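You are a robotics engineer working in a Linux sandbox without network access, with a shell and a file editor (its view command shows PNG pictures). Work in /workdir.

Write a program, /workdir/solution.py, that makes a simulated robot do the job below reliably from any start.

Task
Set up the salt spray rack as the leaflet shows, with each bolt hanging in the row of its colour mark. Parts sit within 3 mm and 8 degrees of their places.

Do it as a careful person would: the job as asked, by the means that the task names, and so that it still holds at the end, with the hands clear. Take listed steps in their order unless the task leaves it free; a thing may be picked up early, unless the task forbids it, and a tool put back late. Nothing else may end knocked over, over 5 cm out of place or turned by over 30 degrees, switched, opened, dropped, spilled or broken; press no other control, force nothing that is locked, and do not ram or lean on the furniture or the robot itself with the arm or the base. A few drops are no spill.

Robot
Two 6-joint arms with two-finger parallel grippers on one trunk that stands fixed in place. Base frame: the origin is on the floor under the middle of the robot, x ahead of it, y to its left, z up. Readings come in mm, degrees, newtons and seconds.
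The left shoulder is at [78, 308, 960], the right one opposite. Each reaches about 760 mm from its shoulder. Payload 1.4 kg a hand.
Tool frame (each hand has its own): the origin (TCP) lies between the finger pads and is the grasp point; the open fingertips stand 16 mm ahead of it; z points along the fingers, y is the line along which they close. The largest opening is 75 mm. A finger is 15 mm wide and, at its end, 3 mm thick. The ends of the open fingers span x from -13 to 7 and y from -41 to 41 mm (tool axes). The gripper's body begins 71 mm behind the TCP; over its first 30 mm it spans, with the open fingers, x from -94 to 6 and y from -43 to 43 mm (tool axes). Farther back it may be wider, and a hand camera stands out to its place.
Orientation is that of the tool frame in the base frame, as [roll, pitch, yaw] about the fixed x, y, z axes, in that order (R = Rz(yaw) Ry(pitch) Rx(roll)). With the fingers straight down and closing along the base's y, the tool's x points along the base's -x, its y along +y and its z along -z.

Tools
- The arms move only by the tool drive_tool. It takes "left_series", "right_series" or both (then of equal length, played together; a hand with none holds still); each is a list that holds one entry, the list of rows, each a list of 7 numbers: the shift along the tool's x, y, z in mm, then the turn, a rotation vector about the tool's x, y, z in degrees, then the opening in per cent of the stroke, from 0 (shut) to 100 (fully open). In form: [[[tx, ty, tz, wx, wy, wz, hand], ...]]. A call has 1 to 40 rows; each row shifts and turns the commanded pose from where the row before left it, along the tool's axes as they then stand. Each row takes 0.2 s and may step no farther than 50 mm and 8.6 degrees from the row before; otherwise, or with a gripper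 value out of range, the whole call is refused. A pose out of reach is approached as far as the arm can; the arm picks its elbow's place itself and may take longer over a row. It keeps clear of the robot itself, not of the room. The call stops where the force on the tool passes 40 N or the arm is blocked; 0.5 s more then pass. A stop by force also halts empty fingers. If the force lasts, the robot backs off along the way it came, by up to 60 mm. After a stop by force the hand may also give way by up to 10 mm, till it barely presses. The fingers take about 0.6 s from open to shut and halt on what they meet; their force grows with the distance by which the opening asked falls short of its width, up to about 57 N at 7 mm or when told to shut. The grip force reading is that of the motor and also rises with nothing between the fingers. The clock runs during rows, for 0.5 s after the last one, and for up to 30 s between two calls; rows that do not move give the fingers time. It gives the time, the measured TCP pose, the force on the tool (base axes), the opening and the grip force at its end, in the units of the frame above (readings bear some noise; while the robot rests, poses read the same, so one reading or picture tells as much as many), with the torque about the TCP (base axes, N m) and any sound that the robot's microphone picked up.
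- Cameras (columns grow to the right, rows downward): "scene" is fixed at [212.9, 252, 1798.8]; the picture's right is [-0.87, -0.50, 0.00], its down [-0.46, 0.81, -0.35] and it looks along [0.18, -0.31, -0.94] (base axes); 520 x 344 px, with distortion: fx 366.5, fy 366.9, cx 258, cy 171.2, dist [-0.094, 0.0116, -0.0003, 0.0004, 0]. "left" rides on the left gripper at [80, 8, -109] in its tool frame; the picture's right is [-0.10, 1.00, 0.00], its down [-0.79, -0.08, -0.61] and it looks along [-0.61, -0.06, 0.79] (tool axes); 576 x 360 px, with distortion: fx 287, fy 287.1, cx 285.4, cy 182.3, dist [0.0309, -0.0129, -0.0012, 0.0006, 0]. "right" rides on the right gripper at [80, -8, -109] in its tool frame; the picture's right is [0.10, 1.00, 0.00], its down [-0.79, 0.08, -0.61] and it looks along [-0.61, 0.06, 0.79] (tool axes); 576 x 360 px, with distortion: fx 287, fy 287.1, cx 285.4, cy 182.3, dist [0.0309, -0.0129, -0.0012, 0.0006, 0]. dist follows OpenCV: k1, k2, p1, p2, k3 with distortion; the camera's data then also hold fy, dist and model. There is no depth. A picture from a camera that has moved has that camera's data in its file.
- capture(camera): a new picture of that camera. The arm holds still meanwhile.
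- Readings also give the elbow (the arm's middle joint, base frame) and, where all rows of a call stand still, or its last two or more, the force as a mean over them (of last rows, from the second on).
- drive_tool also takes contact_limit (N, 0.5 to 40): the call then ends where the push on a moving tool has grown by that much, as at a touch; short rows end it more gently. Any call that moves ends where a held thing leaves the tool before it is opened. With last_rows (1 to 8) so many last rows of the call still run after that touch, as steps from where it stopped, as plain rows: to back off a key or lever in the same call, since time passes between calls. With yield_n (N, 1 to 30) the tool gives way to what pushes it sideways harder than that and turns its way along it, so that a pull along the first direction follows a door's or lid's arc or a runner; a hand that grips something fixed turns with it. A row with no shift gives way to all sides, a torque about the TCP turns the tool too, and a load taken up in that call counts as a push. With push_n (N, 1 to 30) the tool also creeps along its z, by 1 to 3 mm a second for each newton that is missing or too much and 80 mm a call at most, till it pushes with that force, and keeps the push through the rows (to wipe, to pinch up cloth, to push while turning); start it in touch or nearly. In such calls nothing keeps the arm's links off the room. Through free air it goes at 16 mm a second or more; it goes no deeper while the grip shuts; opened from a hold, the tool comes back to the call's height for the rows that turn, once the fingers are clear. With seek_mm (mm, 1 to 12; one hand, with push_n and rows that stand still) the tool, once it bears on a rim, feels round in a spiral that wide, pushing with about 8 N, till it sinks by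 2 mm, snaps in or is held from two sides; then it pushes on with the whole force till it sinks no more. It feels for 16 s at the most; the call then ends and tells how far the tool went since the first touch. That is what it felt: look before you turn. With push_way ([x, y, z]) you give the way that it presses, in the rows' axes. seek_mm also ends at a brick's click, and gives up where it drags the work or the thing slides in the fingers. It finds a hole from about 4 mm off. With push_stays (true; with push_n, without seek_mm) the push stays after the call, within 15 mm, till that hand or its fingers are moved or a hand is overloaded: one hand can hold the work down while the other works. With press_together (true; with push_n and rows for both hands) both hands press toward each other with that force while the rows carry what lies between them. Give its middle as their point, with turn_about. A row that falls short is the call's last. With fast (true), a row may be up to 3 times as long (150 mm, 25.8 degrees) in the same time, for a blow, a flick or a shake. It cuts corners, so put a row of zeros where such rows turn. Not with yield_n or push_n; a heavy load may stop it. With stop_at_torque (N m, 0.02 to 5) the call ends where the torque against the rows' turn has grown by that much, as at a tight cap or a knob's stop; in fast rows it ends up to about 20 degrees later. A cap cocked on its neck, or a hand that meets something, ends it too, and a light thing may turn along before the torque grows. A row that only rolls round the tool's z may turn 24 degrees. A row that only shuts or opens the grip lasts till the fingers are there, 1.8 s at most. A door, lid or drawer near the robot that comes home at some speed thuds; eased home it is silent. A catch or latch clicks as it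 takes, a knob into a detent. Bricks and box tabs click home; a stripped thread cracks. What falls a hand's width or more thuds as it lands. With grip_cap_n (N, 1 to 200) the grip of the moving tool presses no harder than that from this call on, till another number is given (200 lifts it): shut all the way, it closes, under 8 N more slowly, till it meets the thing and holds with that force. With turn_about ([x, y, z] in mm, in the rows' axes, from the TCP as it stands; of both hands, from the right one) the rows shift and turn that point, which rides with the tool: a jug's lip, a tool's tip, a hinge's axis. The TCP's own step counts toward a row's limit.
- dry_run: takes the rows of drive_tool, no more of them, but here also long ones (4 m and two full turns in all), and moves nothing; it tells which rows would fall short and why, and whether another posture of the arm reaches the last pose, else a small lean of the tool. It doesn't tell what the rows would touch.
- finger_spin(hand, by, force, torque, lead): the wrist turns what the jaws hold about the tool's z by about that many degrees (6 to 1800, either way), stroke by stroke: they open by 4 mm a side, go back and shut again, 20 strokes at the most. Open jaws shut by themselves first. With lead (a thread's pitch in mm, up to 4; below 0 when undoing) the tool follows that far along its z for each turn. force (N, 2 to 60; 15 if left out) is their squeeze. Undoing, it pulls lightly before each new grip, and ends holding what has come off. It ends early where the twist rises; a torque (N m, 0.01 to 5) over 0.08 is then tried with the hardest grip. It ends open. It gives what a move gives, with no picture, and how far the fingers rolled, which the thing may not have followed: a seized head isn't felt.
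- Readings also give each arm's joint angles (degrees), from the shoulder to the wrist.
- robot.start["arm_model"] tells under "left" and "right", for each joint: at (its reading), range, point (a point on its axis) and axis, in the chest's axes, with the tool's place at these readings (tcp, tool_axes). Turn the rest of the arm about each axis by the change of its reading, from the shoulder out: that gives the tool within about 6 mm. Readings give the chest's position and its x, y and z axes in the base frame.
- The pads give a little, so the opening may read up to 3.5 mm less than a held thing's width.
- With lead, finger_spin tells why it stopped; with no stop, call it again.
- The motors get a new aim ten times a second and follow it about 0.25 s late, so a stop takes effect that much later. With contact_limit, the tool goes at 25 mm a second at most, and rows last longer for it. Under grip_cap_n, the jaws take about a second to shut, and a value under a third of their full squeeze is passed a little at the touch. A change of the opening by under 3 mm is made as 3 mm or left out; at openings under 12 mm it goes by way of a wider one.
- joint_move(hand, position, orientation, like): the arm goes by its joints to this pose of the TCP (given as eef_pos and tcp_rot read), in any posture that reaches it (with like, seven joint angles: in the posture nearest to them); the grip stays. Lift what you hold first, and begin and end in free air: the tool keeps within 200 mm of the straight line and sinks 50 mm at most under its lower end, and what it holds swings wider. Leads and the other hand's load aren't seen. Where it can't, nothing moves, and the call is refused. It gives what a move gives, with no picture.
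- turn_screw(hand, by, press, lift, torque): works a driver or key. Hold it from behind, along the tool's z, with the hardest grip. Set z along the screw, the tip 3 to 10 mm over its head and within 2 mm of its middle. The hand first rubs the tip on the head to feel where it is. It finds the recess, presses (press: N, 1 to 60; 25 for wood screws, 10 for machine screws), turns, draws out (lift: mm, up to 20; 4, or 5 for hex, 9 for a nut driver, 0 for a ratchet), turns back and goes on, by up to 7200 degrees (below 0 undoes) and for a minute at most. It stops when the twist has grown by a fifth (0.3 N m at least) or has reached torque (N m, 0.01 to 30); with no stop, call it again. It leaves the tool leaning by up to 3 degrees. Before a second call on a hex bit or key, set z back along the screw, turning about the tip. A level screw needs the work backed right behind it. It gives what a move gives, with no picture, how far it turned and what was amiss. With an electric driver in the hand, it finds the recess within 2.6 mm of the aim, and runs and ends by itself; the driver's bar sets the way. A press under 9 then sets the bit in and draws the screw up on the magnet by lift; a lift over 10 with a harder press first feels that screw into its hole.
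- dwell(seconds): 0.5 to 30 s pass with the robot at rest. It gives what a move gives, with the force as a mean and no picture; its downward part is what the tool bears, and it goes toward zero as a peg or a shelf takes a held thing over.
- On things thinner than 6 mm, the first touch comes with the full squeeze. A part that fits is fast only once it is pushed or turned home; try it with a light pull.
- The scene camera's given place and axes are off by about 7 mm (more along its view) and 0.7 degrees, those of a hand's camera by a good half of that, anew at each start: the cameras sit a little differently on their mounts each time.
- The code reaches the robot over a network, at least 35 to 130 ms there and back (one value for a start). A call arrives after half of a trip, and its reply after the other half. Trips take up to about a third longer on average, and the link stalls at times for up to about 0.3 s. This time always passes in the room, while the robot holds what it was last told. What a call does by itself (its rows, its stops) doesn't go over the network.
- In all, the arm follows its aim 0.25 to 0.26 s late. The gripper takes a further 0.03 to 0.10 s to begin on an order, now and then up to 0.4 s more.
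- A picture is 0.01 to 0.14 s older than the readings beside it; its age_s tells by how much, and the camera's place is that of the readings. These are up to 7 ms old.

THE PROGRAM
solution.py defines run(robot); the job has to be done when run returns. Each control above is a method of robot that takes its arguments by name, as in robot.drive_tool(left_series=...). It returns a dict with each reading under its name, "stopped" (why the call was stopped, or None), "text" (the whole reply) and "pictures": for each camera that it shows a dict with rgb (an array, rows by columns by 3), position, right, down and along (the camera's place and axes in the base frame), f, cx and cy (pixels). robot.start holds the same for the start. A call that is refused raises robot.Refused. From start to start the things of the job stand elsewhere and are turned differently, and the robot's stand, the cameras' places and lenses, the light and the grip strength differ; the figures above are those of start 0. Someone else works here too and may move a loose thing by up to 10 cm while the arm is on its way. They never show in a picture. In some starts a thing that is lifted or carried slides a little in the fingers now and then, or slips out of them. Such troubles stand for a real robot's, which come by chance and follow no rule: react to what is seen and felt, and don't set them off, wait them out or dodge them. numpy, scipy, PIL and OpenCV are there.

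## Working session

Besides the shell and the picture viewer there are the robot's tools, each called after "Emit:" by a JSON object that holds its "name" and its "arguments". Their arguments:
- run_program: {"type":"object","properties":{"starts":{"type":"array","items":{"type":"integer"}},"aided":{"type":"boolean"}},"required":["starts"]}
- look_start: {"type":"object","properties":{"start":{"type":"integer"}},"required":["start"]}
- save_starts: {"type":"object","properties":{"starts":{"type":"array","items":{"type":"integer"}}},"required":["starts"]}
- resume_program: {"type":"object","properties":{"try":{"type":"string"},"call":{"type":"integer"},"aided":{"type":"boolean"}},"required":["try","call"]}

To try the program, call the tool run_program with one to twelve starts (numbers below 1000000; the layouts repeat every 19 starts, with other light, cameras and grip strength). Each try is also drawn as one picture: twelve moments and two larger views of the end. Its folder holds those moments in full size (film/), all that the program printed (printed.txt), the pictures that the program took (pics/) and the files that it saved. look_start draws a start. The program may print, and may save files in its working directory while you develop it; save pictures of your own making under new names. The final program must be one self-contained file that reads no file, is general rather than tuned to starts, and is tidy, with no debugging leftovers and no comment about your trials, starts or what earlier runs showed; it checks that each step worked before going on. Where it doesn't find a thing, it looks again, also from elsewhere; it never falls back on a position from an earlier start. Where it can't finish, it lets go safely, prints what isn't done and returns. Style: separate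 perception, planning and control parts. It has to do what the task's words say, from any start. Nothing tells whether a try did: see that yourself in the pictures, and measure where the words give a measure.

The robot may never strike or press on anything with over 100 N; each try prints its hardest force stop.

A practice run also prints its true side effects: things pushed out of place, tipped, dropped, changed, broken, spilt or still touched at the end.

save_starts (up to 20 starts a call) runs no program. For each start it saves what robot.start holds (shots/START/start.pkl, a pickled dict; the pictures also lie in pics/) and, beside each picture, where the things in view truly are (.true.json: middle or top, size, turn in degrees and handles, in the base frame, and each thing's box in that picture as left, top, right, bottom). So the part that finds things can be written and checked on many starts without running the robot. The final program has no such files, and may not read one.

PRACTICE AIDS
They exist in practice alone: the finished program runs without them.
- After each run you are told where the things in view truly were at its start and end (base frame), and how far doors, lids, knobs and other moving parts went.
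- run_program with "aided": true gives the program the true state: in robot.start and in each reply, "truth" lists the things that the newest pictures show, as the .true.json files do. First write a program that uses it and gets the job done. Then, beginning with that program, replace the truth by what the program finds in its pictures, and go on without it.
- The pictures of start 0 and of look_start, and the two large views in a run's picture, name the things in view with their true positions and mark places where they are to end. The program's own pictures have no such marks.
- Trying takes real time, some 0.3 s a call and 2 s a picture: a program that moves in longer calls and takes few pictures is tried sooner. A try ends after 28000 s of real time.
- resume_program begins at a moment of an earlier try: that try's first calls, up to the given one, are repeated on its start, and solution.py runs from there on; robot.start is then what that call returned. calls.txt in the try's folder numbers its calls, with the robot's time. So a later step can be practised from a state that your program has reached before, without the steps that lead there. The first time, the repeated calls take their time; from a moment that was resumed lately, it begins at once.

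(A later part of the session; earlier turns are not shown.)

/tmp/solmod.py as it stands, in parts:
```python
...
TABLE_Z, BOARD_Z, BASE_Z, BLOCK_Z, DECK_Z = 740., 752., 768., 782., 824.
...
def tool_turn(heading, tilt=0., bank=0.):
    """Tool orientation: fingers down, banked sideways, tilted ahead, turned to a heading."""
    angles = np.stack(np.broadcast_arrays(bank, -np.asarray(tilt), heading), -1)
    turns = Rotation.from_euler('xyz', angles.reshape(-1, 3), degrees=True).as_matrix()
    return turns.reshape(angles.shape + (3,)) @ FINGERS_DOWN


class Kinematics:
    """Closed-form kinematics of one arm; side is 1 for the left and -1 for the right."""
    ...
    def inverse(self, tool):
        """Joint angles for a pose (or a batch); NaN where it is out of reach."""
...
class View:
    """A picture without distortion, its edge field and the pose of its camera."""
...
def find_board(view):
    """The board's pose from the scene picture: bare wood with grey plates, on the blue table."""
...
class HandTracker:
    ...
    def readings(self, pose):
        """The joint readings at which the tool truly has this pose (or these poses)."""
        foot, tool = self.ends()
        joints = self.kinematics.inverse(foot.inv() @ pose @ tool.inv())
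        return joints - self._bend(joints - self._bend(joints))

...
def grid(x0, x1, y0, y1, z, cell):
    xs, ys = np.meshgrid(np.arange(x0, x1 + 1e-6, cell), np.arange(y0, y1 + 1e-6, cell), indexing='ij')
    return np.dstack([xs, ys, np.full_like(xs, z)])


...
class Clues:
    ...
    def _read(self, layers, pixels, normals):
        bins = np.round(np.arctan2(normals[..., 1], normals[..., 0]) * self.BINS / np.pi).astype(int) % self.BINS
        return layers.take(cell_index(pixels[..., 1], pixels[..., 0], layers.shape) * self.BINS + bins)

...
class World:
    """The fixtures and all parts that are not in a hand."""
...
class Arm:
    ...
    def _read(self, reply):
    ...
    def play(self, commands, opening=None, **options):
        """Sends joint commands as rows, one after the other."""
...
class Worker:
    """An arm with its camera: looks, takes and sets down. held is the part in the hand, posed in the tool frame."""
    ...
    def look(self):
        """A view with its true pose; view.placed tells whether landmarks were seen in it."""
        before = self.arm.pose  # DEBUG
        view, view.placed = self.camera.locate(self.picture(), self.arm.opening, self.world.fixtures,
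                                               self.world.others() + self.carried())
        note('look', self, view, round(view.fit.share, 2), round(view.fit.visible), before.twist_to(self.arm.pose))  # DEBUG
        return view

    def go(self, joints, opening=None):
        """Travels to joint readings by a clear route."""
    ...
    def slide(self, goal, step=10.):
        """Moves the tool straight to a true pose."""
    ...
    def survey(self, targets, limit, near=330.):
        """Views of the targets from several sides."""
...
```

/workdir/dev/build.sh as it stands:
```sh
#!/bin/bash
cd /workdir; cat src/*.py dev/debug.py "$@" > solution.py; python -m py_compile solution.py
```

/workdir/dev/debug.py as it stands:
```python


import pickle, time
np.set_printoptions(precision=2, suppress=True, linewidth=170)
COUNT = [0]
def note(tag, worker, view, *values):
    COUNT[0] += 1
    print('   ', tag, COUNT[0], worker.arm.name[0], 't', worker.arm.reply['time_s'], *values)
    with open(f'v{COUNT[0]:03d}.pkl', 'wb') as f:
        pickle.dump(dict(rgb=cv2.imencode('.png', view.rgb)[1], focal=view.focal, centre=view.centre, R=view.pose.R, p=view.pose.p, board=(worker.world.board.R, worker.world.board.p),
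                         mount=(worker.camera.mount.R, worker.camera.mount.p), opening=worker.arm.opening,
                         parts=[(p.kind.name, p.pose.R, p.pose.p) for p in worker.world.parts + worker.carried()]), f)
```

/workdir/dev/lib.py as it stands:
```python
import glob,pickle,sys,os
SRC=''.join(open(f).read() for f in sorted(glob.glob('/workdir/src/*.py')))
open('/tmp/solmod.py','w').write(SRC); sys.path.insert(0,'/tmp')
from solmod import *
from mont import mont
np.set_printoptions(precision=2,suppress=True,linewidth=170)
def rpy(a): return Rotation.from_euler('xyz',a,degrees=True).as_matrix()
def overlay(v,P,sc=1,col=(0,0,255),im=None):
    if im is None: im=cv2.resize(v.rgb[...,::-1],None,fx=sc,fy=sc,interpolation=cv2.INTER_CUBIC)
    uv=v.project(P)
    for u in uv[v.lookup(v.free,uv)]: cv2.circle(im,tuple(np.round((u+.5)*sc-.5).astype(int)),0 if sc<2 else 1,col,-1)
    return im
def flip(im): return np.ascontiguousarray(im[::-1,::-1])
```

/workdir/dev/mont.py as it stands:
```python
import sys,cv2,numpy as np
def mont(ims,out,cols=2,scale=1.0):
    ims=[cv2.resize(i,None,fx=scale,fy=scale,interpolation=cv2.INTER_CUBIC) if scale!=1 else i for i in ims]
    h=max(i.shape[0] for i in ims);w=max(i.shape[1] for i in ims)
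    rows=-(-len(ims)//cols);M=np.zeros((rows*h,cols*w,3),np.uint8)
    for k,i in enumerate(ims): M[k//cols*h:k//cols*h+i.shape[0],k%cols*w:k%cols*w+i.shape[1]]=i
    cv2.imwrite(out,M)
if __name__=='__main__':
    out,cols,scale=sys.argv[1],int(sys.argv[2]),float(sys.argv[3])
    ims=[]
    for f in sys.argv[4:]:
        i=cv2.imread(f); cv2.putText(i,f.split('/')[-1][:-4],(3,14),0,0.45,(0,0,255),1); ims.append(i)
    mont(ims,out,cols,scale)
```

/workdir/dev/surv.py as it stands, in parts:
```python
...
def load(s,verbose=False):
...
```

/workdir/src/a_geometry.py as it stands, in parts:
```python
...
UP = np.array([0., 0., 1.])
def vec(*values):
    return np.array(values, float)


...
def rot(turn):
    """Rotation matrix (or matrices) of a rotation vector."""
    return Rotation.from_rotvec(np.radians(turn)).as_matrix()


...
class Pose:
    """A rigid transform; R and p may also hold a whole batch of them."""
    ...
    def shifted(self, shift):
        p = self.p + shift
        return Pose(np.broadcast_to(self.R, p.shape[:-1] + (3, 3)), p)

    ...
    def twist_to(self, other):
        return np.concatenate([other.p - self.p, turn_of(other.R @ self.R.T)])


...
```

```bash
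cd /workdir; cat > dev/j0.py <<'E'
from lib import *
K=Kinematics(-1)
log=pickle.load(open('/workdir/runs/004_start0/ex.pkl','rb'))[0]
q0=None
for i,(p,R,r) in enumerate(log[:110]):
    c=K.inverse(Pose(R,p)); q=K.inverse(Pose(rpy(r['right_tcp_rot']),r['right_eef_pos']))
    if q0 is None: q0=c
    print(i, c-q0, q-q0, np.delete(r['right_joint angles'],2)-q, r['right_wrist_force'])
E
cd dev; python j0.py
```

```text
0 [0. 0. 0. 0. 0. 0.] [-0.41 -0.96  0.95  0.44 -0.55 -0.41] [ 0.01 -0.1   0.02 -0.06  0.   -0.04] [3.4, -0.7, 1.1]
1 [ 0.3  0.  -0.   0.   0.  -0. ] [ 0.05 -0.61  0.61  0.42 -0.42 -0.25] [ 0.05 -0.05  0.06 -0.04  0.07  0.01] [-5.5, -1.4, -2.1]
2 [ 0.6 -0.   0.  -0.   0.   0. ] [ 0.22 -0.69  0.72  0.3  -0.43 -0.28] [-0.02  0.03 -0.04  0.08  0.08  0.03] [-5.9, -1.4, -2.2]
3 [ 0.9  0.  -0.   0.   0.   0. ] [ 0.61 -0.61  0.55  0.38 -0.42 -0.19] [-0.02 -0.05  0.02 -0.   -0.03 -0.05] [-5.5, -2.1, -1.0]
4 [ 1.2  0.  -0.   0.   0.  -0. ] [ 0.94 -0.65  0.53  0.34 -0.44 -0.26] [ 0.06 -0.01 -0.06 -0.06  0.09  0.02] [-0.2, -1.6, 1.0]
5 [ 1.5 -0.  -0.   0.   0.   0. ] [ 1.25 -0.59  0.47  0.34 -0.42 -0.15] [ 0.05 -0.07  0.    0.04 -0.03  0.01] [-7.4, -2.0, -1.5]
6 [ 1.8 -0.  -0.   0.   0.  -0. ] [ 1.49 -0.58  0.44  0.37 -0.41 -0.11] [ 0.01  0.02  0.04  0.01 -0.04 -0.03] [-5.7, -1.5, -1.4]
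7 [ 1.5 -0.  -0.   0.   0.   0. ] [ 1.46 -0.54  0.4   0.36 -0.42 -0.14] [ 0.04 -0.02 -0.03  0.01 -0.03  0.  ] [-5.6, -1.1, -1.0]
8 [ 1.2  0.  -0.   0.   0.  -0. ] [ 1.25 -0.58  0.43  0.27 -0.4  -0.05] [-0.05  0.12 -0.05  0.01 -0.05  0.01] [-2.6, -0.2, 0.8]
9 [ 0.9  0.  -0.   0.   0.  -0. ] [ 1.2  -0.57  0.37  0.32 -0.39  0.  ] [-0.    0.01  0.   -0.04  0.05 -0.04] [-2.1, -0.8, -0.1]
10 [ 0.6 -0.   0.   0.   0.   0. ] [ 0.92 -0.53  0.39  0.27 -0.41 -0.08] [-0.02  0.07 -0.01  0.11 -0.04  0.04] [-3.0, -0.3, -0.3]
11 [ 0.3  0.  -0.   0.   0.  -0. ] [ 0.64 -0.52  0.35  0.29 -0.31 -0.06] [-0.04 -0.04  0.03 -0.01 -0.04  0.02] [0.9, 1.0, 0.4]
12 [ 0.  0. -0.  0.  0.  0.] [ 0.29 -0.53  0.32  0.33 -0.3  -0.01] [ 0.01 -0.03  0.06 -0.05 -0.05 -0.03] [-0.4, 1.3, 1.8]
13 [-0.3  0.  -0.   0.   0.  -0. ] [-0.08 -0.54  0.44  0.22 -0.41 -0.08] [-0.02  0.08 -0.17  0.16  0.06  0.04] [-7.8, -1.1, -1.8]
14 [-0.6 -0.  -0.   0.   0.  -0. ] [-0.41 -0.52  0.36  0.28 -0.41 -0.11] [0.01 0.06 0.01 0.   0.07 0.07] [-4.5, -0.4, -1.0]
15 [-0.9  0.  -0.   0.   0.  -0. ] [-0.62 -0.52  0.29  0.34 -0.42 -0.12] [ 0.02 -0.04  0.08 -0.07  0.07  0.08] [2.1, 0.8, 0.5]
16 [-1.2  0.  -0.   0.   0.  -0. ] [-0.86 -0.57  0.43  0.25 -0.29  0.04] [-0.04  0.11 -0.16  0.03 -0.06 -0.08] [-3.3, 0.2, -0.8]
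17 [-1.5  0.  -0.   0.   0.  -0. ] [-1.24 -0.49  0.33  0.28 -0.3  -0.04] [-0.06  0.03 -0.05  0.1  -0.05  0.  ] [-6.1, -0.9, -1.2]
18 [ 0. -0. -0.  0.  0.  0.] [-0.26 -0.48  0.26  0.33 -0.29  0.04] [-0.04  0.02  0.01 -0.05 -0.06 -0.08] [-3.1, -1.1, 0.6]
19 [ 0.   0.3 -0.   0.   0.  -0. ] [-0.45 -0.38  0.29  0.21 -0.52 -0.15] [ 0.05  0.02 -0.02  0.07  0.07  0.11] [-9.0, -1.9, -1.4]
20 [-0.   0.6 -0.   0.   0.  -0. ] [-0.35 -0.39  0.37  0.13 -0.4  -0.05] [0.05 0.03 0.   0.05 0.05 0.01] [-2.4, -1.3, 2.0]
21 [-0.   0.9 -0.   0.   0.  -0. ] [-0.28  0.29  0.33  0.2  -0.36  0.01] [-0.02  0.05 -0.06 -0.02  0.01 -0.05] [-5.0, -1.7, -0.9]
22 [ 0.   1.2 -0.   0.   0.  -0. ] [-0.27  0.32  0.29  0.21 -0.36  0.02] [-0.03  0.02 -0.02 -0.03  0.01 -0.06] [-1.8, -1.1, 0.0]
23 [ 0.   1.5 -0.   0.   0.  -0. ] [-0.3   0.75  0.34  0.13 -0.35 -0.01] [-0.   -0.01 -0.07  0.05 -0.   -0.03] [-5.4, -1.1, -1.2]
24 [ 0.   1.8 -0.   0.   0.  -0. ] [-0.3   0.86  0.29  0.17 -0.34 -0.01] [-0.   -0.02 -0.01  0.01 -0.01 -0.03] [-1.3, -1.8, 0.9]
25 [ 0.   1.5 -0.   0.   0.  -0. ] [-0.27  0.84  0.3   0.18 -0.34  0.02] [-0.03 -0.   -0.02 -0.   -0.01 -0.06] [-5.2, -0.7, -1.6]
26 [ 0.   1.2 -0.   0.   0.  -0. ] [-0.29  0.83  0.31  0.08 -0.36 -0.1 ] [-0.01  0.01 -0.03 -0.    0.01  0.06] [-4.5, -0.9, 0.3]
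27 [ 0.   0.9 -0.   0.   0.  -0. ] [-0.25  0.86  0.24  0.12 -0.35 -0.06] [ 0.05 -0.02  0.03  0.06  0.    0.02] [-4.5, -1.1, -1.8]
28 [-0.   0.6 -0.   0.   0.  -0. ] [-0.24  0.78  0.29  0.05 -0.36 -0.05] [ 0.04 -0.04 -0.02  0.03  0.01  0.  ] [2.4, -0.9, -0.5]
29 [ 0.   0.3 -0.   0.   0.  -0. ] [-0.25  0.77  0.28  0.07 -0.36 -0.06] [-0.05 -0.03 -0.01  0.01  0.01  0.02] [0.0, -0.6, -1.7]
30 [ 0. -0. -0.  0.  0.  0.] [-0.24  0.67  0.38 -0.04 -0.36 -0.05] [-0.06  0.07 -0.11  0.11 -0.09  0.01] [2.5, 0.3, -0.4]
31 [-0.  -0.3 -0.   0.   0.  -0. ] [-0.19  0.7   0.19  0.11 -0.15  0.  ] [-0.01 -0.06  0.08 -0.03  0.   -0.04] [6.7, -0.5, 0.3]
32 [ 0.  -0.6 -0.   0.   0.  -0. ] [-0.19 -0.04  0.35 -0.11 -0.19  0.01] [-0.01 -0.02  0.02 -0.01 -0.06 -0.05] [6.5, -0.3, 0.1]
33 [ 0.  -0.9 -0.   0.   0.  -0. ] [-0.2  -0.04  0.36 -0.11 -0.19 -0.01] [ 0.   -0.02 -0.09 -0.01 -0.06 -0.03] [2.7, -0.7, -0.7]
34 [-0.  -1.2 -0.   0.   0.  -0. ] [-0.26 -0.03  0.25 -0.01 -0.3  -0.06] [ 0.06 -0.03  0.03 -0.02  0.05  0.02] [-0.1, -0.5, -2.5]
35 [-0.  -1.5 -0.   0.   0.  -0. ] [-0.23 -0.82  0.4  -0.27 -0.24 -0.02] [ 0.02  0.06 -0.13  0.05 -0.01 -0.02] [-1.2, -0.5, -2.0]
36 [ 0. -0. -0.  0.  0. -0.] [-0.2  -0.71  0.34 -0.23 -0.23  0.01] [-0.01  0.05 -0.07  0.   -0.02 -0.05] [-1.8, -0.1, 1.0]
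37 [ 0.  -0.   0.3  0.   0.  -0. ] [-0.16 -0.66  0.31 -0.15 -0.12  0.04] [-0.04 -0.    0.06 -0.07 -0.03 -0.08] [-0.3, -0.8, -0.1]
38 [ 0.  -0.   0.6  0.   0.  -0. ] [-0.18 -0.69  0.83 -0.22 -0.22 -0.08] [-0.02  0.03  0.05  0.    0.07  0.04] [1.9, -0.1, 2.1]
39 [ 0.   0.   0.9  0.   0.  -0. ] [-0.18 -0.64  0.79 -0.14 -0.21 -0.08] [-0.02 -0.03  0.09 -0.08  0.06  0.04] [-0.5, -0.2, 2.1]
40 [-0.  -0.   1.2  0.   0.  -0. ] [-0.24 -0.7   1.46 -0.25 -0.28 -0.04] [ 0.03  0.04 -0.09  0.03  0.03 -0.  ] [0.1, -0.7, 1.6]
41 [ 0.   0.   1.5  0.   0.  -0. ] [-0.15 -0.6   1.33 -0.12 -0.18 -0.05] [ 0.05 -0.07  0.04 -0.1   0.03  0.01] [1.1, -0.4, 1.9]
42 [ 0.  -0.   1.8  0.   0.  -0. ] [-0.19 -0.68  1.76 -0.26 -0.28 -0.09] [-0.01  0.02 -0.08  0.14  0.03  0.05] [-0.2, -0.7, 0.5]
43 [ 0.   0.   1.5  0.   0.  -0. ] [-0.22 -0.6   1.64 -0.13 -0.16 -0.03] [ 0.02 -0.06  0.03  0.01 -0.09 -0.02] [-3.0, -0.1, 0.0]
44 [-0.  -0.   1.2  0.   0.  -0. ] [-0.16 -0.66  1.73 -0.26 -0.17 -0.07] [-0.04  0.   -0.06  0.14  0.02  0.03] [-3.7, -0.3, 0.3]
45 [ 0.   0.   0.9  0.   0.  -0. ] [-0.23 -0.63  1.67 -0.22 -0.17 -0.03] [ 0.02 -0.03  0.01  0.   -0.08 -0.01] [-2.7, 0.5, -0.2]
46 [ 0.  -0.   0.6  0.   0.  -0. ] [-0.2  -0.55  1.21 -0.15 -0.19 -0.11] [ 0.   -0.01 -0.04  0.03 -0.05  0.07] [-6.2, -0.9, -2.1]
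47 [ 0.   0.   0.3  0.   0.  -0. ] [-0.23 -0.57  1.13 -0.15 -0.19 -0.03] [ 0.03  0.01  0.04  0.03 -0.06 -0.01] [-3.6, -1.1, -0.7]
48 [ 0.  0. -0.  0.  0.  0.] [-0.16 -0.48  0.81 -0.32 -0.21 -0.06] [-0.04  0.02 -0.04  0.1  -0.04  0.02] [-6.5, -1.1, -3.0]
49 [-0.   0.  -0.3  0.   0.  -0. ] [-0.22 -0.44  0.49 -0.15 -0.21 -0.02] [ 0.02 -0.02  0.08 -0.08  0.06 -0.02] [-4.8, -1.3, -0.7]
50 [ 0.   0.  -0.6  0.   0.  -0. ] [-0.16 -0.47  0.24 -0.27 -0.13 -0.05] [-0.04  0.01 -0.07  0.04 -0.02  0.01] [0.9, -0.7, -0.9]
51 [ 0.   0.  -0.9  0.   0.  -0. ] [-0.12 -0.35 -0.12 -0.12 -0.13 -0.02] [ 0.02 -0.01  0.1   0.   -0.02 -0.02] [-4.4, -0.9, -1.9]
52 [ 0.   0.  -1.2  0.   0.  -0. ] [-0.11 -0.5  -0.3  -0.19 -0.15 -0.  ] [ 0.01  0.14 -0.12  0.07 -0.   -0.04] [-1.2, -1.7, -0.5]
53 [-0.   0.  -1.5  0.   0.  -0. ] [-0.31 -0.35 -1.09 -0.05 -0.29 -0.1 ] [ 0.01 -0.01  0.06 -0.07  0.04  0.06] [1.7, 0.1, 0.2]
54 [ 0.  0. -0.  0.  0.  0.] [-0.25 -0.34 -0.56 -0.09 -0.15 -0.04] [-0.05 -0.02  0.03 -0.03 -0.09  0.  ] [5.2, 1.2, 2.8]
55 [ 0.  -0.  -0.   0.6  0.  -0. ] [-0.1  -0.36 -0.33  0.2  -0.12  0.  ] [-0.    0.    0.1  -0.02 -0.03 -0.05] [5.7, -0.4, 1.8]
56 [ 0.   0.  -0.   1.2  0.  -0. ] [-0.14 -0.4  -0.2   0.51 -0.21 -0.04] [ 0.04  0.04 -0.02  0.07  0.06 -0.  ] [0.5, -1.6, 1.7]
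57 [ 0.   0.  -0.   1.8  0.  -0. ] [-0.08 -0.38  0.1   0.99 -0.16  0.02] [-0.02  0.02 -0.03  0.09  0.02 -0.06] [-2.6, -1.3, 0.1]
58 [ 0.   0.  -0.   2.4  0.  -0. ] [-0.11 -0.34  0.19  1.46 -0.14 -0.02] [ 0.   -0.02 -0.02 -0.08 -0.01 -0.02] [-0.1, -0.4, 0.4]
59 [ 0. -0. -0.  3.  0. -0.] [-0.13 -0.39  0.28  1.92 -0.12 -0.04] [-0.08  0.03 -0.01  0.06 -0.03 -0.  ] [1.3, -0.3, 0.7]
60 [-0.   0.  -0.   3.6  0.  -0. ] [-0.14 -0.35  0.18  2.78 -0.19 -0.05] [ 0.03 -0.01 -0.01  0.    0.04  0.01] [-0.3, 0.1, 0.0]
61 [ 0. -0. -0.  3.  0. -0.] [-0.18 -0.33  0.16  2.79 -0.19 -0.1 ] [-0.02 -0.03  0.01 -0.01  0.04  0.06] [-1.9, -0.2, -0.4]
62 [ 0.   0.  -0.   2.4  0.  -0. ] [-0.17 -0.33  0.17  2.76 -0.18  0.01] [-0.03 -0.03 -0.    0.01  0.03 -0.05] [-0.9, -0.3, -0.2]
63 [ 0.   0.  -0.   1.8  0.  -0. ] [-0.13 -0.36  0.2   2.27 -0.11 -0.04] [ 0.03 -0.   -0.02  0.01 -0.04  0.  ] [0.8, -0.7, 1.4]
64 [ 0.   0.  -0.   1.2  0.  -0. ] [-0.13 -0.31  0.13  1.89 -0.13 -0.04] [ 0.03 -0.05  0.05 -0.01 -0.02 -0.  ] [-2.1, -0.8, -0.3]
65 [ 0.   0.  -0.   0.6  0.  -0. ] [-0.12 -0.34  0.2   1.05 -0.16 -0.02] [ 0.02 -0.02 -0.03  0.03  0.01 -0.02] [-0.3, 0.1, -0.6]
66 [ 0.  0. -0.  0.  0. -0.] [-0.13 -0.35  0.17  0.99 -0.17 -0.03] [ 0.02 -0.01 -0.1   0.09  0.02 -0.01] [-4.5, -0.6, -1.3]
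67 [-0.  -0.  -0.  -0.6  0.  -0. ] [-0.12 -0.32  0.09  0.34 -0.2  -0.02] [ 0.02 -0.04  0.08 -0.06  0.05 -0.02] [-1.1, -0.3, -0.1]
68 [-0.   0.  -0.  -1.2  0.  -0. ] [-0.15 -0.32  0.14 -0.51 -0.14 -0.04] [ 0.04 -0.04  0.03 -0.01 -0.01 -0.  ] [-1.2, 0.3, -0.2]
69 [ 0.   0.  -0.  -1.8  0.  -0. ] [-0.19 -0.4   0.23 -1.33 -0.18 -0.07] [-0.01  0.03 -0.06  0.11  0.04  0.03] [-0.5, -0.1, -0.2]
70 [ 0.   0.  -0.  -2.4  0.   0. ] [-0.12 -0.4   0.37 -2.27 -0.11 -0.  ] [ 0.02  0.03  0.   -0.05 -0.04 -0.04] [2.9, 0.4, 1.0]
71 [-0.  0. -0. -3.  0. -0.] [-0.06 -0.36  0.37 -2.51 -0.12 -0.04] [-0.04  0.    0.   -0.02  0.08 -0.01] [-3.6, -2.3, -1.2]
72 [ 0.  0. -0.  0.  0.  0.] [-0.23 -0.32  0.33 -0.51 -0.23 -0.02] [ 0.02 -0.04  0.04 -0.01 -0.02 -0.02] [-3.3, -1.1, -1.6]
73 [-0.  -0.  -0.   0.   0.6 -0. ] [-0.33 -0.29  0.39 -0.5   0.08 -0.02] [ 0.02 -0.07  0.09 -0.02 -0.03 -0.02] [-4.0, 0.1, -0.8]
74 [ 0.  -0.  -0.   0.   1.2  0. ] [-0.1  -0.34  0.39 -0.19  0.69 -0.  ] [ 0.   -0.02 -0.02 -0.03 -0.04 -0.04] [-0.5, -0.3, -1.2]
75 [ 0.   0.  -0.   0.   1.8  0. ] [-0.19 -0.32  0.42 -0.27  1.4   0.01] [-0.01 -0.04  0.05  0.04 -0.04 -0.05] [-0.6, 0.4, 1.2]
76 [ 0.  -0.  -0.   0.   2.4  0. ] [-0.03 -0.43  0.56 -0.32  2.09 -0.03] [ 0.03  0.07 -0.09  0.1  -0.04 -0.01] [1.4, 0.4, 1.1]
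77 [-0. -0. -0.  0.  3. -0.] [-0.02 -0.34  0.41 -0.2   2.69 -0.02] [ 0.02 -0.02  0.06 -0.02 -0.04 -0.02] [2.8, 0.2, 1.3]
78 [ 0.   0.  -0.   0.   3.6  0. ] [ 0.02 -0.38  0.5  -0.27  3.3   0.01] [-0.02  0.02 -0.02  0.04  0.05 -0.05] [1.2, 0.3, 1.7]
79 [ 0. -0. -0.  0.  3.  0.] [-0.14 -0.37  0.49 -0.26  2.99 -0.04] [ 0.04  0.01 -0.02  0.04  0.06 -0.  ] [1.7, -0.5, 0.2]
80 [-0.   0.  -0.   0.   2.4  0. ] [ 0.01 -0.41  0.56 -0.28  3.    0.01] [-0.01  0.05 -0.08  0.06 -0.05  0.05] [0.8, -1.0, 1.2]
81 [-0.   0.  -0.   0.   1.8  0. ] [-0.09 -0.29  0.39 -0.21  2.5   0.01] [-0.01 -0.07  0.08 -0.02  0.05 -0.05] [-1.7, -0.8, -0.9]
82 [ 0.   0.  -0.   0.   1.2  0. ] [-0.09 -0.39  0.55 -0.35  1.89  0.01] [-0.01  0.02 -0.08  0.03  0.06 -0.05] [3.3, 0.2, 0.5]
83 [-0.   0.  -0.   0.   0.6 -0. ] [-0.09 -0.36  0.55 -0.33  1.    0.01] [-0.01 -0.   -0.07  0.01  0.05 -0.05] [-3.0, 0.3, 0.1]
84 [ 0.  0. -0.  0.  0.  0.] [-0.01 -0.32  0.53 -0.33  0.49 -0.01] [ 0.01 -0.04 -0.06  0.01 -0.04 -0.03] [-6.1, -1.5, -1.2]
85 [ 0.   0.  -0.   0.  -0.6  0. ] [-0.15 -0.34  0.56 -0.31 -0.11 -0.05] [ 0.05 -0.02 -0.09  0.09  0.06  0.01] [-4.9, -0.7, -1.0]
86 [ 0.   0.  -0.   0.  -1.2  0. ] [ 0.01 -0.38  0.57 -0.35 -0.72 -0.08] [-0.02  0.02 -0.1   0.03 -0.03  0.04] [-4.2, -2.2, -1.9]
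87 [ 0.   0.  -0.   0.  -1.8  0. ] [ 0.03 -0.36  0.57 -0.35 -1.32 -0.07] [-0.03  0.   -0.1   0.03 -0.03  0.03] [-4.8, -0.3, -2.2]
88 [ 0.   0.  -0.   0.  -2.4  0. ] [ 0.01 -0.36  0.53 -0.28 -1.92 -0.09] [-0.01 -0.   -0.06 -0.04 -0.03  0.05] [-4.1, -1.1, -1.0]
89 [ 0.  0. -0.  0. -3.  0.] [-0.1  -0.4   0.61 -0.39 -2.51 -0.  ] [ 0.    0.04 -0.04  0.07 -0.04 -0.04] [1.2, 1.1, 0.5]
90 [ 0.  0. -0.  0.  0.  0.] [-0.17 -0.36  0.46 -0.18 -0.52 -0.07] [-0.03 -0.    0.01 -0.04 -0.03  0.03] [0.0, 0.6, 0.3]
91 [ 0.   0.  -0.   0.   0.   0.6] [-0.14 -0.37  0.51 -0.21 -0.51 -0.04] [ 0.04  0.01 -0.03 -0.01 -0.04  0.  ] [-1.2, 0.1, -0.3]
92 [ 0.   0.  -0.   0.   0.   1.2] [-0.14 -0.37  0.51 -0.22 -0.41  0.55] [ 0.04  0.01 -0.03  0.   -0.04  0.  ] [2.5, -1.1, 0.6]
93 [ 0.  -0.  -0.   0.   0.   1.8] [-0.21 -0.38  0.49 -0.21 -0.45  0.88] [ 0.    0.01 -0.02 -0.02 -0.   -0.02] [1.0, 1.0, 0.9]
94 [0.  0.  0.  0.  0.  2.4] [-0.23 -0.36  0.5  -0.24 -0.46  1.94] [ 0.03 -0.   -0.02  0.01 -0.09 -0.08] [-0.4, -0.6, -0.6]
95 [ 0.  0. -0.  0.  0.  3.] [-0.22 -0.38  0.52 -0.25 -0.47  2.45] [ 0.01  0.01 -0.05  0.03  0.02  0.01] [-3.0, -0.2, 0.0]
96 [0.  0.  0.  0.  0.  3.6] [-0.21 -0.39  0.58 -0.31 -0.5   2.84] [ 0.01  0.03 -0.11  0.09  0.05  0.02] [0.6, -0.4, 0.8]
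97 [ 0.  0. -0.  0.  0.  3.] [-0.04 -0.36  0.54 -0.3  -0.39  2.91] [ 0.04 -0.   -0.07  0.08  0.04 -0.05] [0.3, -1.0, 0.1]
98 [0.  0.  0.  0.  0.  2.4] [-0.09 -0.39  0.51 -0.24 -0.33  2.67] [-0.01  0.02 -0.04  0.01 -0.02 -0.01] [1.5, 1.1, 0.4]
99 [0.  0.  0.  0.  0.  1.8] [-0.13 -0.38  0.55 -0.27 -0.44  2.04] [ 0.03  0.02 -0.08  0.05  0.09  0.02] [-2.9, -0.4, -1.6]
100 [0.  0.  0.  0.  0.  1.2] [-0.1  -0.37  0.55 -0.28 -0.32  1.58] [-0.    0.01 -0.08  0.06 -0.03 -0.02] [-0.4, 0.1, -1.0]
101 [0.  0.  0.  0.  0.  0.6] [-0.05 -0.37  0.57 -0.3  -0.34  0.94] [-0.05  0.01 -0.1   0.07 -0.01  0.02] [-5.7, -1.4, -1.6]
102 [0. 0. 0. 0. 0. 0.] [-0.12 -0.36  0.46 -0.19 -0.35  0.28] [ 0.01 -0.    0.01 -0.03  0.01 -0.02] [0.4, -0.4, -0.2]
103 [ 0.   0.   0.   0.   0.  -0.6] [-0.16 -0.38  0.52 -0.22 -0.35 -0.25] [-0.05  0.02 -0.04  0.   -0.    0.01] [-0.7, 0.4, 0.0]
104 [ 0.   0.   0.  -0.   0.  -1.2] [-0.08 -0.38  0.5  -0.2  -0.34 -0.77] [-0.02  0.02 -0.02 -0.02 -0.01  0.03] [0.4, -0.1, 0.8]
105 [-0.   0.   0.  -0.   0.  -1.8] [-0.1  -0.4   0.55 -0.23 -0.35 -1.38] [ 0.    0.04 -0.08  0.01  0.    0.04] [-0.9, 0.4, -0.7]
106 [ 0.   0.   0.  -0.   0.  -2.4] [-0.14 -0.38  0.56 -0.26 -0.34 -1.91] [-0.06  0.01 -0.09  0.04 -0.   -0.03] [-0.2, 0.6, -0.6]
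107 [ 0.  0.  0. -0.  0. -3.] [-0.11 -0.37  0.51 -0.21 -0.36 -2.57] [ 0.01  0.01  0.06 -0.01  0.01  0.03] [5.8, 1.1, 1.3]
108 [ 0.  0.  0. -0.  0.  0.] [-0.21 -0.38  0.59 -0.29 -0.38 -0.4 ] [ 0.01  0.02 -0.02  0.07  0.03 -0.04] [2.8, 1.3, 0.2]
109 [-13.97  10.54 -15.7   15.15   0.45  -4.01] [-13.97   9.22 -14.45  14.26   0.04  -3.71] [0.07 0.02 0.02 0.02 0.01 0.07] [-10.6, 2.3, -3.0]
```

```bash
cd /workdir; cat > dev/ex6.py <<'E'

def approach(w, pose_at, heights, swing, still=0, ff=1.):
    arm = w.arm
    path = np.array([w.tracker.readings(pose_at(h)) for h in heights])
    way = np.where(abs(path[-1] - path[-2]) > .02 * abs(heights[-1] - heights[-2]), np.sign(path[-1] - path[-2]), 1)
    fade = np.clip(1 - np.arange(len(path)) / 3, 0, 1)[:, None]
    cmds = path + way * (ff * arm.FRICTION - swing * fade)
    cmds = np.vstack([cmds[:1], cmds] + [cmds[-1:]] * still)
    arm.lean = way
    arm.play(cmds)
    return way, path[-1]

def run(robot):
    world = World(find_board(View(robot.start['pictures']['scene'])))
    L, R = Worker(robot, 'left', world), Worker(robot, 'right', world)
    for w in (L, R):
        w.go(w.tracker.kinematics.inverse(Pose(tool_turn(0, 5), (300, 430 * w.arm.side, 990))))
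    vs = L.survey(world.board(grid(-100, 100, -100, 380, 775, 40).reshape(-1, 3)), 4)
    rng = np.random.default_rng(0)
    w = L; arm = w.arm
    SW = vec(1.2, 2, 2, 2, 1.5, 1.5)
    log = []
    for spot, tilt in ((vec(0, 60, BASE_Z), 10), (vec(-80, 130, BOARD_Z), -5)):
        p = world.board(spot); out = p - arm.kinematics.foot
        T = tool_turn(np.degrees(np.arctan2(out[1], out[0])) + 20, tilt)
        tip = Pose(T, p - T @ vec(0, 0, 16))
        w.go(w.tracker.readings(tip.shifted(30 * UP)), 0); w.look()
        for base in (25, 0):
            for step, n, still, sw in ((2, 8, 0, 1), (4, 6, 0, 1), (4, 6, 2, 1), (8, 4, 0, 1), (4, 6, 0, 0), (1, 14, 0, 1)):
                es = []
                for k in range(6):
                    off = rng.uniform(-1.5, 1.5, 3) * [1, 1, 0]
                    at = lambda h: tip.shifted(off + (h + base) * UP)
                    way, goal = approach(w, at, -5 + step * np.arange(n, -1, -1), SW * sw, still)
                    e = at(-5).twist_to(arm.pose); es.append(np.r_[(e[:3] @ rot([0, 0, np.degrees(np.arctan2(out[1], out[0]))])), arm.joints - goal])
                    log.append((base, step, n, still, sw, off, e, arm.joints, goal, way))
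                es = np.array(es); print('base', base, 'step', step, n, still, sw, 'mean', es.mean(0), 'sd', es.std(0, ddof=1))
                a = arm.pose
                for t in (.5, 3):
                    arm._read(robot.dwell(seconds=t)); print('      dwell', t, a.twist_to(arm.pose)[:3], end='')
                print(way)
        w.slide(tip.shifted(40 * UP))
    pickle.dump(log, open('ex.pkl', 'wb'))
E
bash dev/build.sh dev/ex6.py
```

```text
(no output)
```

Emit:
{"name": "run_program", "arguments": {"starts": [22,3]}}

```text
start 22: the program ran to its end; ended at 507 s after 214 calls; force stops 0; side effects: none; picture: runs/008_start22/film.png
truly, at the start (base frame, mm): plated sample nut middle [310.0, -444.0, 752.0], turned -88.0 degrees; plated sample nut middle [608.0, -412.0, 752.0], turned -83.0 degrees; rack post middle [380.0, 265.0, 792.0], turned -90.0 degrees; rack post middle [380.0, 213.0, 792.0], turned -90.0 degrees; rack post middle [380.0, 161.0, 792.0], turned -90.0 degrees; rack post middle [380.0, 109.0, 792.0], turned -90.0 degrees; rack deck middle [510.0, 190.0, 775.0], turned -90.0 degrees; zinc sample bolt middle [495.0, -453.0, 782.0], turned 8.0 degrees; zinc sample bolt middle [371.0, -194.0, 782.0], turned 92.0 degrees; yellow sample bolt middle [445.0, -392.0, 782.0], turned -168.0 degrees; yellow sample bolt middle [277.0, -479.0, 750.0], turned 86.0 degrees; black sample bolt middle [314.0, -261.0, 750.0], turned 163.0 degrees; black sample bolt middle [625.0, -467.0, 770.0], turned -25.0 degrees; fog collector tube middle [431.0, -316.0, 794.0], turned 38.0 degrees; fog collector funnel middle [604.0, -273.0, 764.0], turned 133.0 degrees; salt spray rack base middle [460.0, -85.0, 770.0], turned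 -90.0 degrees
truly, at the end (base frame, mm): plated sample nut middle [310.0, -444.0, 752.0], turned -88.0 degrees; plated sample nut middle [608.0, -412.0, 752.0], turned -83.0 degrees; rack post middle [380.0, 265.0, 792.0], turned -90.0 degrees; rack post middle [380.0, 161.0, 792.0], turned -90.0 degrees; rack post middle [380.0, 109.0, 792.0], turned -90.0 degrees; rack deck middle [510.0, 190.0, 775.0], turned -90.0 degrees; zinc sample bolt middle [495.0, -453.0, 782.0], turned 8.0 degrees; zinc sample bolt middle [371.0, -194.0, 782.0], turned 92.0 degrees; yellow sample bolt middle [445.0, -392.0, 782.0], turned -168.0 degrees; yellow sample bolt middle [277.0, -479.0, 750.0], turned 86.0 degrees; black sample bolt middle [314.0, -261.0, 750.0], turned 163.0 degrees; black sample bolt middle [625.0, -467.0, 770.0], turned -25.0 degrees; fog collector tube middle [431.0, -316.0, 794.0], turned 38.0 degrees; fog collector funnel middle [604.0, -273.0, 764.0], turned 133.0 degrees; salt spray rack base middle [460.0, -86.0, 770.0], turned -90.0 degrees; salt spray rack work board middle [460.0, -85.0, 761.0], turned -90.0 degrees
 0.  -0.1]      dwell 3 [-0.3   0.11 -0.39][ 1.  1.  1. -1.  1.  1.]
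base 25 step 4 6 0 1 mean [-1.07  4.24  1.17 -0.55 -0.31  0.31 -0.03 -0.02 -0.62] sd [0.58 0.46 0.6  0.07 0.16 0.28 0.23 0.05 0.08]
      dwell 0.5 [-0.1  0.   0. ]      dwell 3 [-0.3   0.1  -0.28][ 1.  1.  1. -1.  1.  1.]
base 25 step 4 6 2 1 mean [-2.48  3.22  0.87 -0.4  -0.51  0.81 -0.2   0.06 -0.53] sd [1.03 0.31 0.61 0.07 0.26 0.53 0.35 0.11 0.11]
      dwell 0.5 [-0.1   0.   -0.09]      dwell 3 [-0.29  0.1  -0.37][ 1.  1.  1. -1.  1.  1.]
base 25 step 8 4 0 1 mean [-2.4   3.26 -0.15 -0.38 -0.42  0.87 -0.38  0.13 -0.52] sd [0.86 0.66 0.91 0.11 0.36 0.52 0.3  0.1  0.13]
      dwell 0.5 [-0.19  0.19  0.11]      dwell 3 [-0.49  0.2  -0.18][ 1.  1.  1. -1.  1.  1.]
base 25 step 4 6 0 0 mean [-2.87  1.93 -0.85 -0.21 -0.61  1.37 -0.79  0.17 -0.26] sd [0.91 0.81 1.14 0.1  0.12 0.2  0.11 0.03 0.15]
      dwell 0.5 [-0.29  0.39  0.02]      dwell 3 [-0.39  0.49 -0.18][ 1.  1.  1. -1.  1.  1.]
base 25 step 1 14 0 1 mean [-3.23  3.96 -0.2  -0.47 -0.74  1.45 -0.77  0.16 -0.57] sd [0.71 0.72 0.48 0.12 0.11 0.21 0.17 0.1  0.15]
      dwell 0.5 [-0.1  0.   0. ]      dwell 3 [-0.19  0.01 -0.2 ][ 1.  1.  1. -1.  1.  1.]
base 0 step 2 8 0 1 mean [-0.58  6.03 11.9  -0.71 -1.78  0.4   0.91  0.16 -0.8 ] sd [1.23 0.66 1.34 0.1  0.16 0.38 0.23 0.14 0.16]
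      dwell 0.5 [ 0.1  0.1 -0. ]      dwell 3 [ 0.1  0.1 -0. ][ 1.  1.  1. -1.  1.  1.]
base 0 step 4 6 0 1 mean [-1.7   6.75 11.06 -0.81 -1.88  0.81  0.65  0.16 -0.96] sd [0.92 0.93 1.33 0.12 0.19 0.6  0.54 0.05 0.22]
      dwell 0.5 [0. 0. 0.]      dwell 3 [-0.1  0.  -0.1][ 1.  1.  1. -1.  1.  1.]
base 0 step 4 6 2 1 mean [-2.03  6.31 10.78 -0.74 -2.11  1.28  0.26  0.22 -0.8 ] sd [0.69 0.17 1.05 0.02 0.18 0.2  0.21 0.05 0.15]
      dwell 0.5 [0. 0. 0.]      dwell 3 [ 0.01 -0.11  0.01][ 1.  1.  1. -1.  1.  1.]
base 0 step 8 4 0 1 mean [-0.42  6.83 12.62 -0.75 -2.19  0.9   0.46  0.32 -0.81] sd [0.86 0.75 1.51 0.06 0.19 0.35 0.28 0.07 0.12]
      dwell 0.5 [-0.09  0.09 -0.2 ]      dwell 3 [-0.09 -0.   -0.2 ][ 1.  1.  1. -1.  1.  1.]
base 0 step 4 6 0 0 mean [-5.76  5.03  7.66 -0.57 -1.4   1.03  1.01  0.34 -0.66] sd [1.21 1.17 1.46 0.13 0.22 0.36 0.18 0.02 0.19]
      dwell 0.5 [0. 0. 0.]      dwell 3 [-0.   0.1  0. ][ 1.  1.  1. -1.  1.  1.]
base 0 step 1 14 0 1 mean [-2.68  6.65 10.89 -0.8  -1.7   0.62  1.04  0.18 -0.93] sd [2.2  0.65 1.61 0.11 0.19 0.35 0.14 0.15 0.15]
      dwell 0.5 [-0.1  0.   0. ]      dwell 3 [-0.2  0.  -0.1][ 1.  1.  1. -1.  1.  1.]

start 3: the program ran to its end; ended at 511 s after 214 calls; force stops 0; side effects: none; picture: runs/008_start3/film.png
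truly, at the start (base frame, mm): plated sample nut middle [310.0, -444.0, 752.0], turned -88.0 degrees; plated sample nut middle [608.0, -412.0, 752.0], turned -83.0 degrees; rack post middle [380.0, 265.0, 792.0], turned -90.0 degrees; rack post middle [380.0, 213.0, 792.0], turned -90.0 degrees; rack post middle [380.0, 161.0, 792.0], turned -90.0 degrees; rack post middle [380.0, 109.0, 792.0], turned -90.0 degrees; rack deck middle [510.0, 190.0, 775.0], turned -90.0 degrees; zinc sample bolt middle [495.0, -453.0, 782.0], turned 8.0 degrees; zinc sample bolt middle [371.0, -194.0, 782.0], turned 92.0 degrees; yellow sample bolt middle [445.0, -392.0, 782.0], turned -168.0 degrees; yellow sample bolt middle [277.0, -479.0, 750.0], turned 86.0 degrees; black sample bolt middle [314.0, -261.0, 750.0], turned 163.0 degrees; black sample bolt middle [625.0, -467.0, 770.0], turned -25.0 degrees; fog collector tube middle [431.0, -316.0, 794.0], turned 38.0 degrees; fog collector funnel middle [604.0, -273.0, 764.0], turned 133.0 degrees; salt spray rack base middle [460.0, -85.0, 770.0], turned -90.0 degrees
truly, at the end (base frame, mm): plated sample nut middle [310.0, -444.0, 752.0], turned -88.0 degrees; plated sample nut middle [608.0, -412.0, 752.0], turned -83.0 degrees; rack post middle [380.0, 265.0, 792.0], turned -90.0 degrees; rack post middle [380.0, 213.0, 792.0], turned -90.0 degrees; rack post middle [380.0, 161.0, 792.0], turned -90.0 degrees; rack post middle [380.0, 109.0, 792.0], turned -90.0 degrees; rack deck middle [510.0, 190.0, 775.0], turned -90.0 degrees; zinc sample bolt middle [495.0, -453.0, 782.0], turned 8.0 degrees; zinc sample bolt middle [371.0, -194.0, 782.0], turned 92.0 degrees; yellow sample bolt middle [445.0, -392.0, 782.0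], turned -168.0 degrees; yellow sample bolt middle [277.0, -479.0, 750.0], turned 86.0 degrees; black sample bolt middle [314.0, -261.0, 750.0], turned 163.0 degrees; black sample bolt middle [625.0, -467.0, 770.0], turned -25.0 degrees; fog collector tube middle [431.0, -316.0, 794.0], turned 38.0 degrees; fog collector funnel middle [604.0, -273.0, 764.0], turned 133.0 degrees; salt spray rack base middle [460.0, -85.0, 770.0], turned -90.0 degrees
.49 -0.11 -0.09]      dwell 3 [-0.49 -0.01 -0.29][ 1.  1.  1. -1.  1.  1.]
base 25 step 4 6 0 1 mean [-7.89  1.27 -1.25 -0.12 -2.11  4.27 -2.51  0.27  0.05] sd [0.51 0.26 0.58 0.08 0.15 0.31 0.23 0.11 0.09]
      dwell 0.5 [-0.09 -0.2  -0.  ]      dwell 3 [-0.19 -0.1  -0.2 ][ 1.  1.  1. -1.  1.  1.]
base 25 step 4 6 2 1 mean [-7.07  1.39 -1.66 -0.08 -1.86  3.89 -2.36  0.4   0.06] sd [0.59 0.52 0.82 0.09 0.14 0.25 0.17 0.09 0.13]
      dwell 0.5 [ 0.   0.  -0.1]      dwell 3 [-0.2   0.1  -0.39][ 1.  1.  1. -1.  1.  1.]
base 25 step 8 4 0 1 mean [-6.48  2.2  -1.87 -0.19 -1.8   3.81 -2.43  0.39 -0.01] sd [0.47 0.67 0.59 0.11 0.12 0.14 0.12 0.1  0.14]
      dwell 0.5 [-0.1 -0.2 -0.1]      dwell 3 [-0.3 -0.1 -0.4][ 1.  1.  1. -1.  1.  1.]
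base 25 step 4 6 0 0 mean [-5.64 -0.07 -2.77  0.13 -1.66  3.72 -2.59  0.48  0.4 ] sd [0.43 1.04 0.73 0.13 0.16 0.17 0.13 0.03 0.13]
      dwell 0.5 [ 0.2   0.49 -0.09]      dwell 3 [ 0.01  0.49 -0.29][ 1.  1.  1. -1.  1.  1.]
base 25 step 1 14 0 1 mean [-6.1   2.39 -3.58 -0.2  -1.42  3.53 -2.42  0.44  0.05] sd [0.75 1.07 1.09 0.12 0.28 0.24 0.2  0.08 0.23]
      dwell 0.5 [-0.   0.1  0.1]      dwell 3 [-0.09  0.   -0.  ][ 1.  1.  1. -1.  1.  1.]
base 0 step 2 8 0 1 mean [-4.04  5.04  9.35 -0.53 -2.63  2.63 -0.7   0.45 -0.3 ] sd [0.75 0.63 0.74 0.11 0.2  0.34 0.26 0.12 0.1 ]
      dwell 0.5 [-0.1  0.1 -0.1]      dwell 3 [-0.39  0.09 -0.19][ 1.  1.  1. -1.  1.  1.]
base 0 step 4 6 0 1 mean [-4.63  5.43  8.55 -0.61 -3.02  3.49 -1.51  0.41 -0.34] sd [0.69 0.42 0.92 0.09 0.26 0.34 0.21 0.1  0.13]
      dwell 0.5 [-0.  -0.   0.1]      dwell 3 [-0.19 -0.1  -0.1 ][ 1.  1.  1. -1.  1.  1.]
base 0 step 4 6 2 1 mean [-4.99  5.17  8.35 -0.54 -3.1   3.7  -1.66  0.48 -0.41] sd [0.62 0.63 0.97 0.08 0.2  0.22 0.12 0.1  0.12]
      dwell 0.5 [0. 0. 0.]      dwell 3 [ 0.1  0.  -0. ][ 1.  1.  1. -1.  1.  1.]
base 0 step 8 4 0 1 mean [-3.06  5.91 10.37 -0.65 -3.24  3.36 -1.55  0.46 -0.33] sd [1.06 0.68 1.39 0.09 0.19 0.52 0.47 0.16 0.15]
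      dwell 0.5 [-0.1 -0.   0.2]      dwell 3 [-0.78 -0.21 -0.09][ 1.  1.  1. -1.  1.  1.]
base 0 step 4 6 0 0 mean [-7.11  4.03  6.88 -0.41 -2.75  3.56 -1.19  0.51 -0.04] sd [1.61 0.76 0.89 0.09 0.23 0.37 0.23 0.03 0.16]
      dwell 0.5 [0. 0. 0.]      dwell 3 [0. 0. 0.][ 1.  1.  1. -1.  1.  1.]
base 0 step 1 14 0 1 mean [-2.45  6.52 11.18 -0.74 -2.81  2.41 -0.66  0.42 -0.35] sd [1.7  0.45 1.04 0.09 0.13 0.3  0.07 0.13 0.13]
      dwell 0.5 [-0.  -0.   0.2]      dwell 3 [ 0.  -0.1  0.2][ 1.  1.  1. -1.  1.  1.]
```

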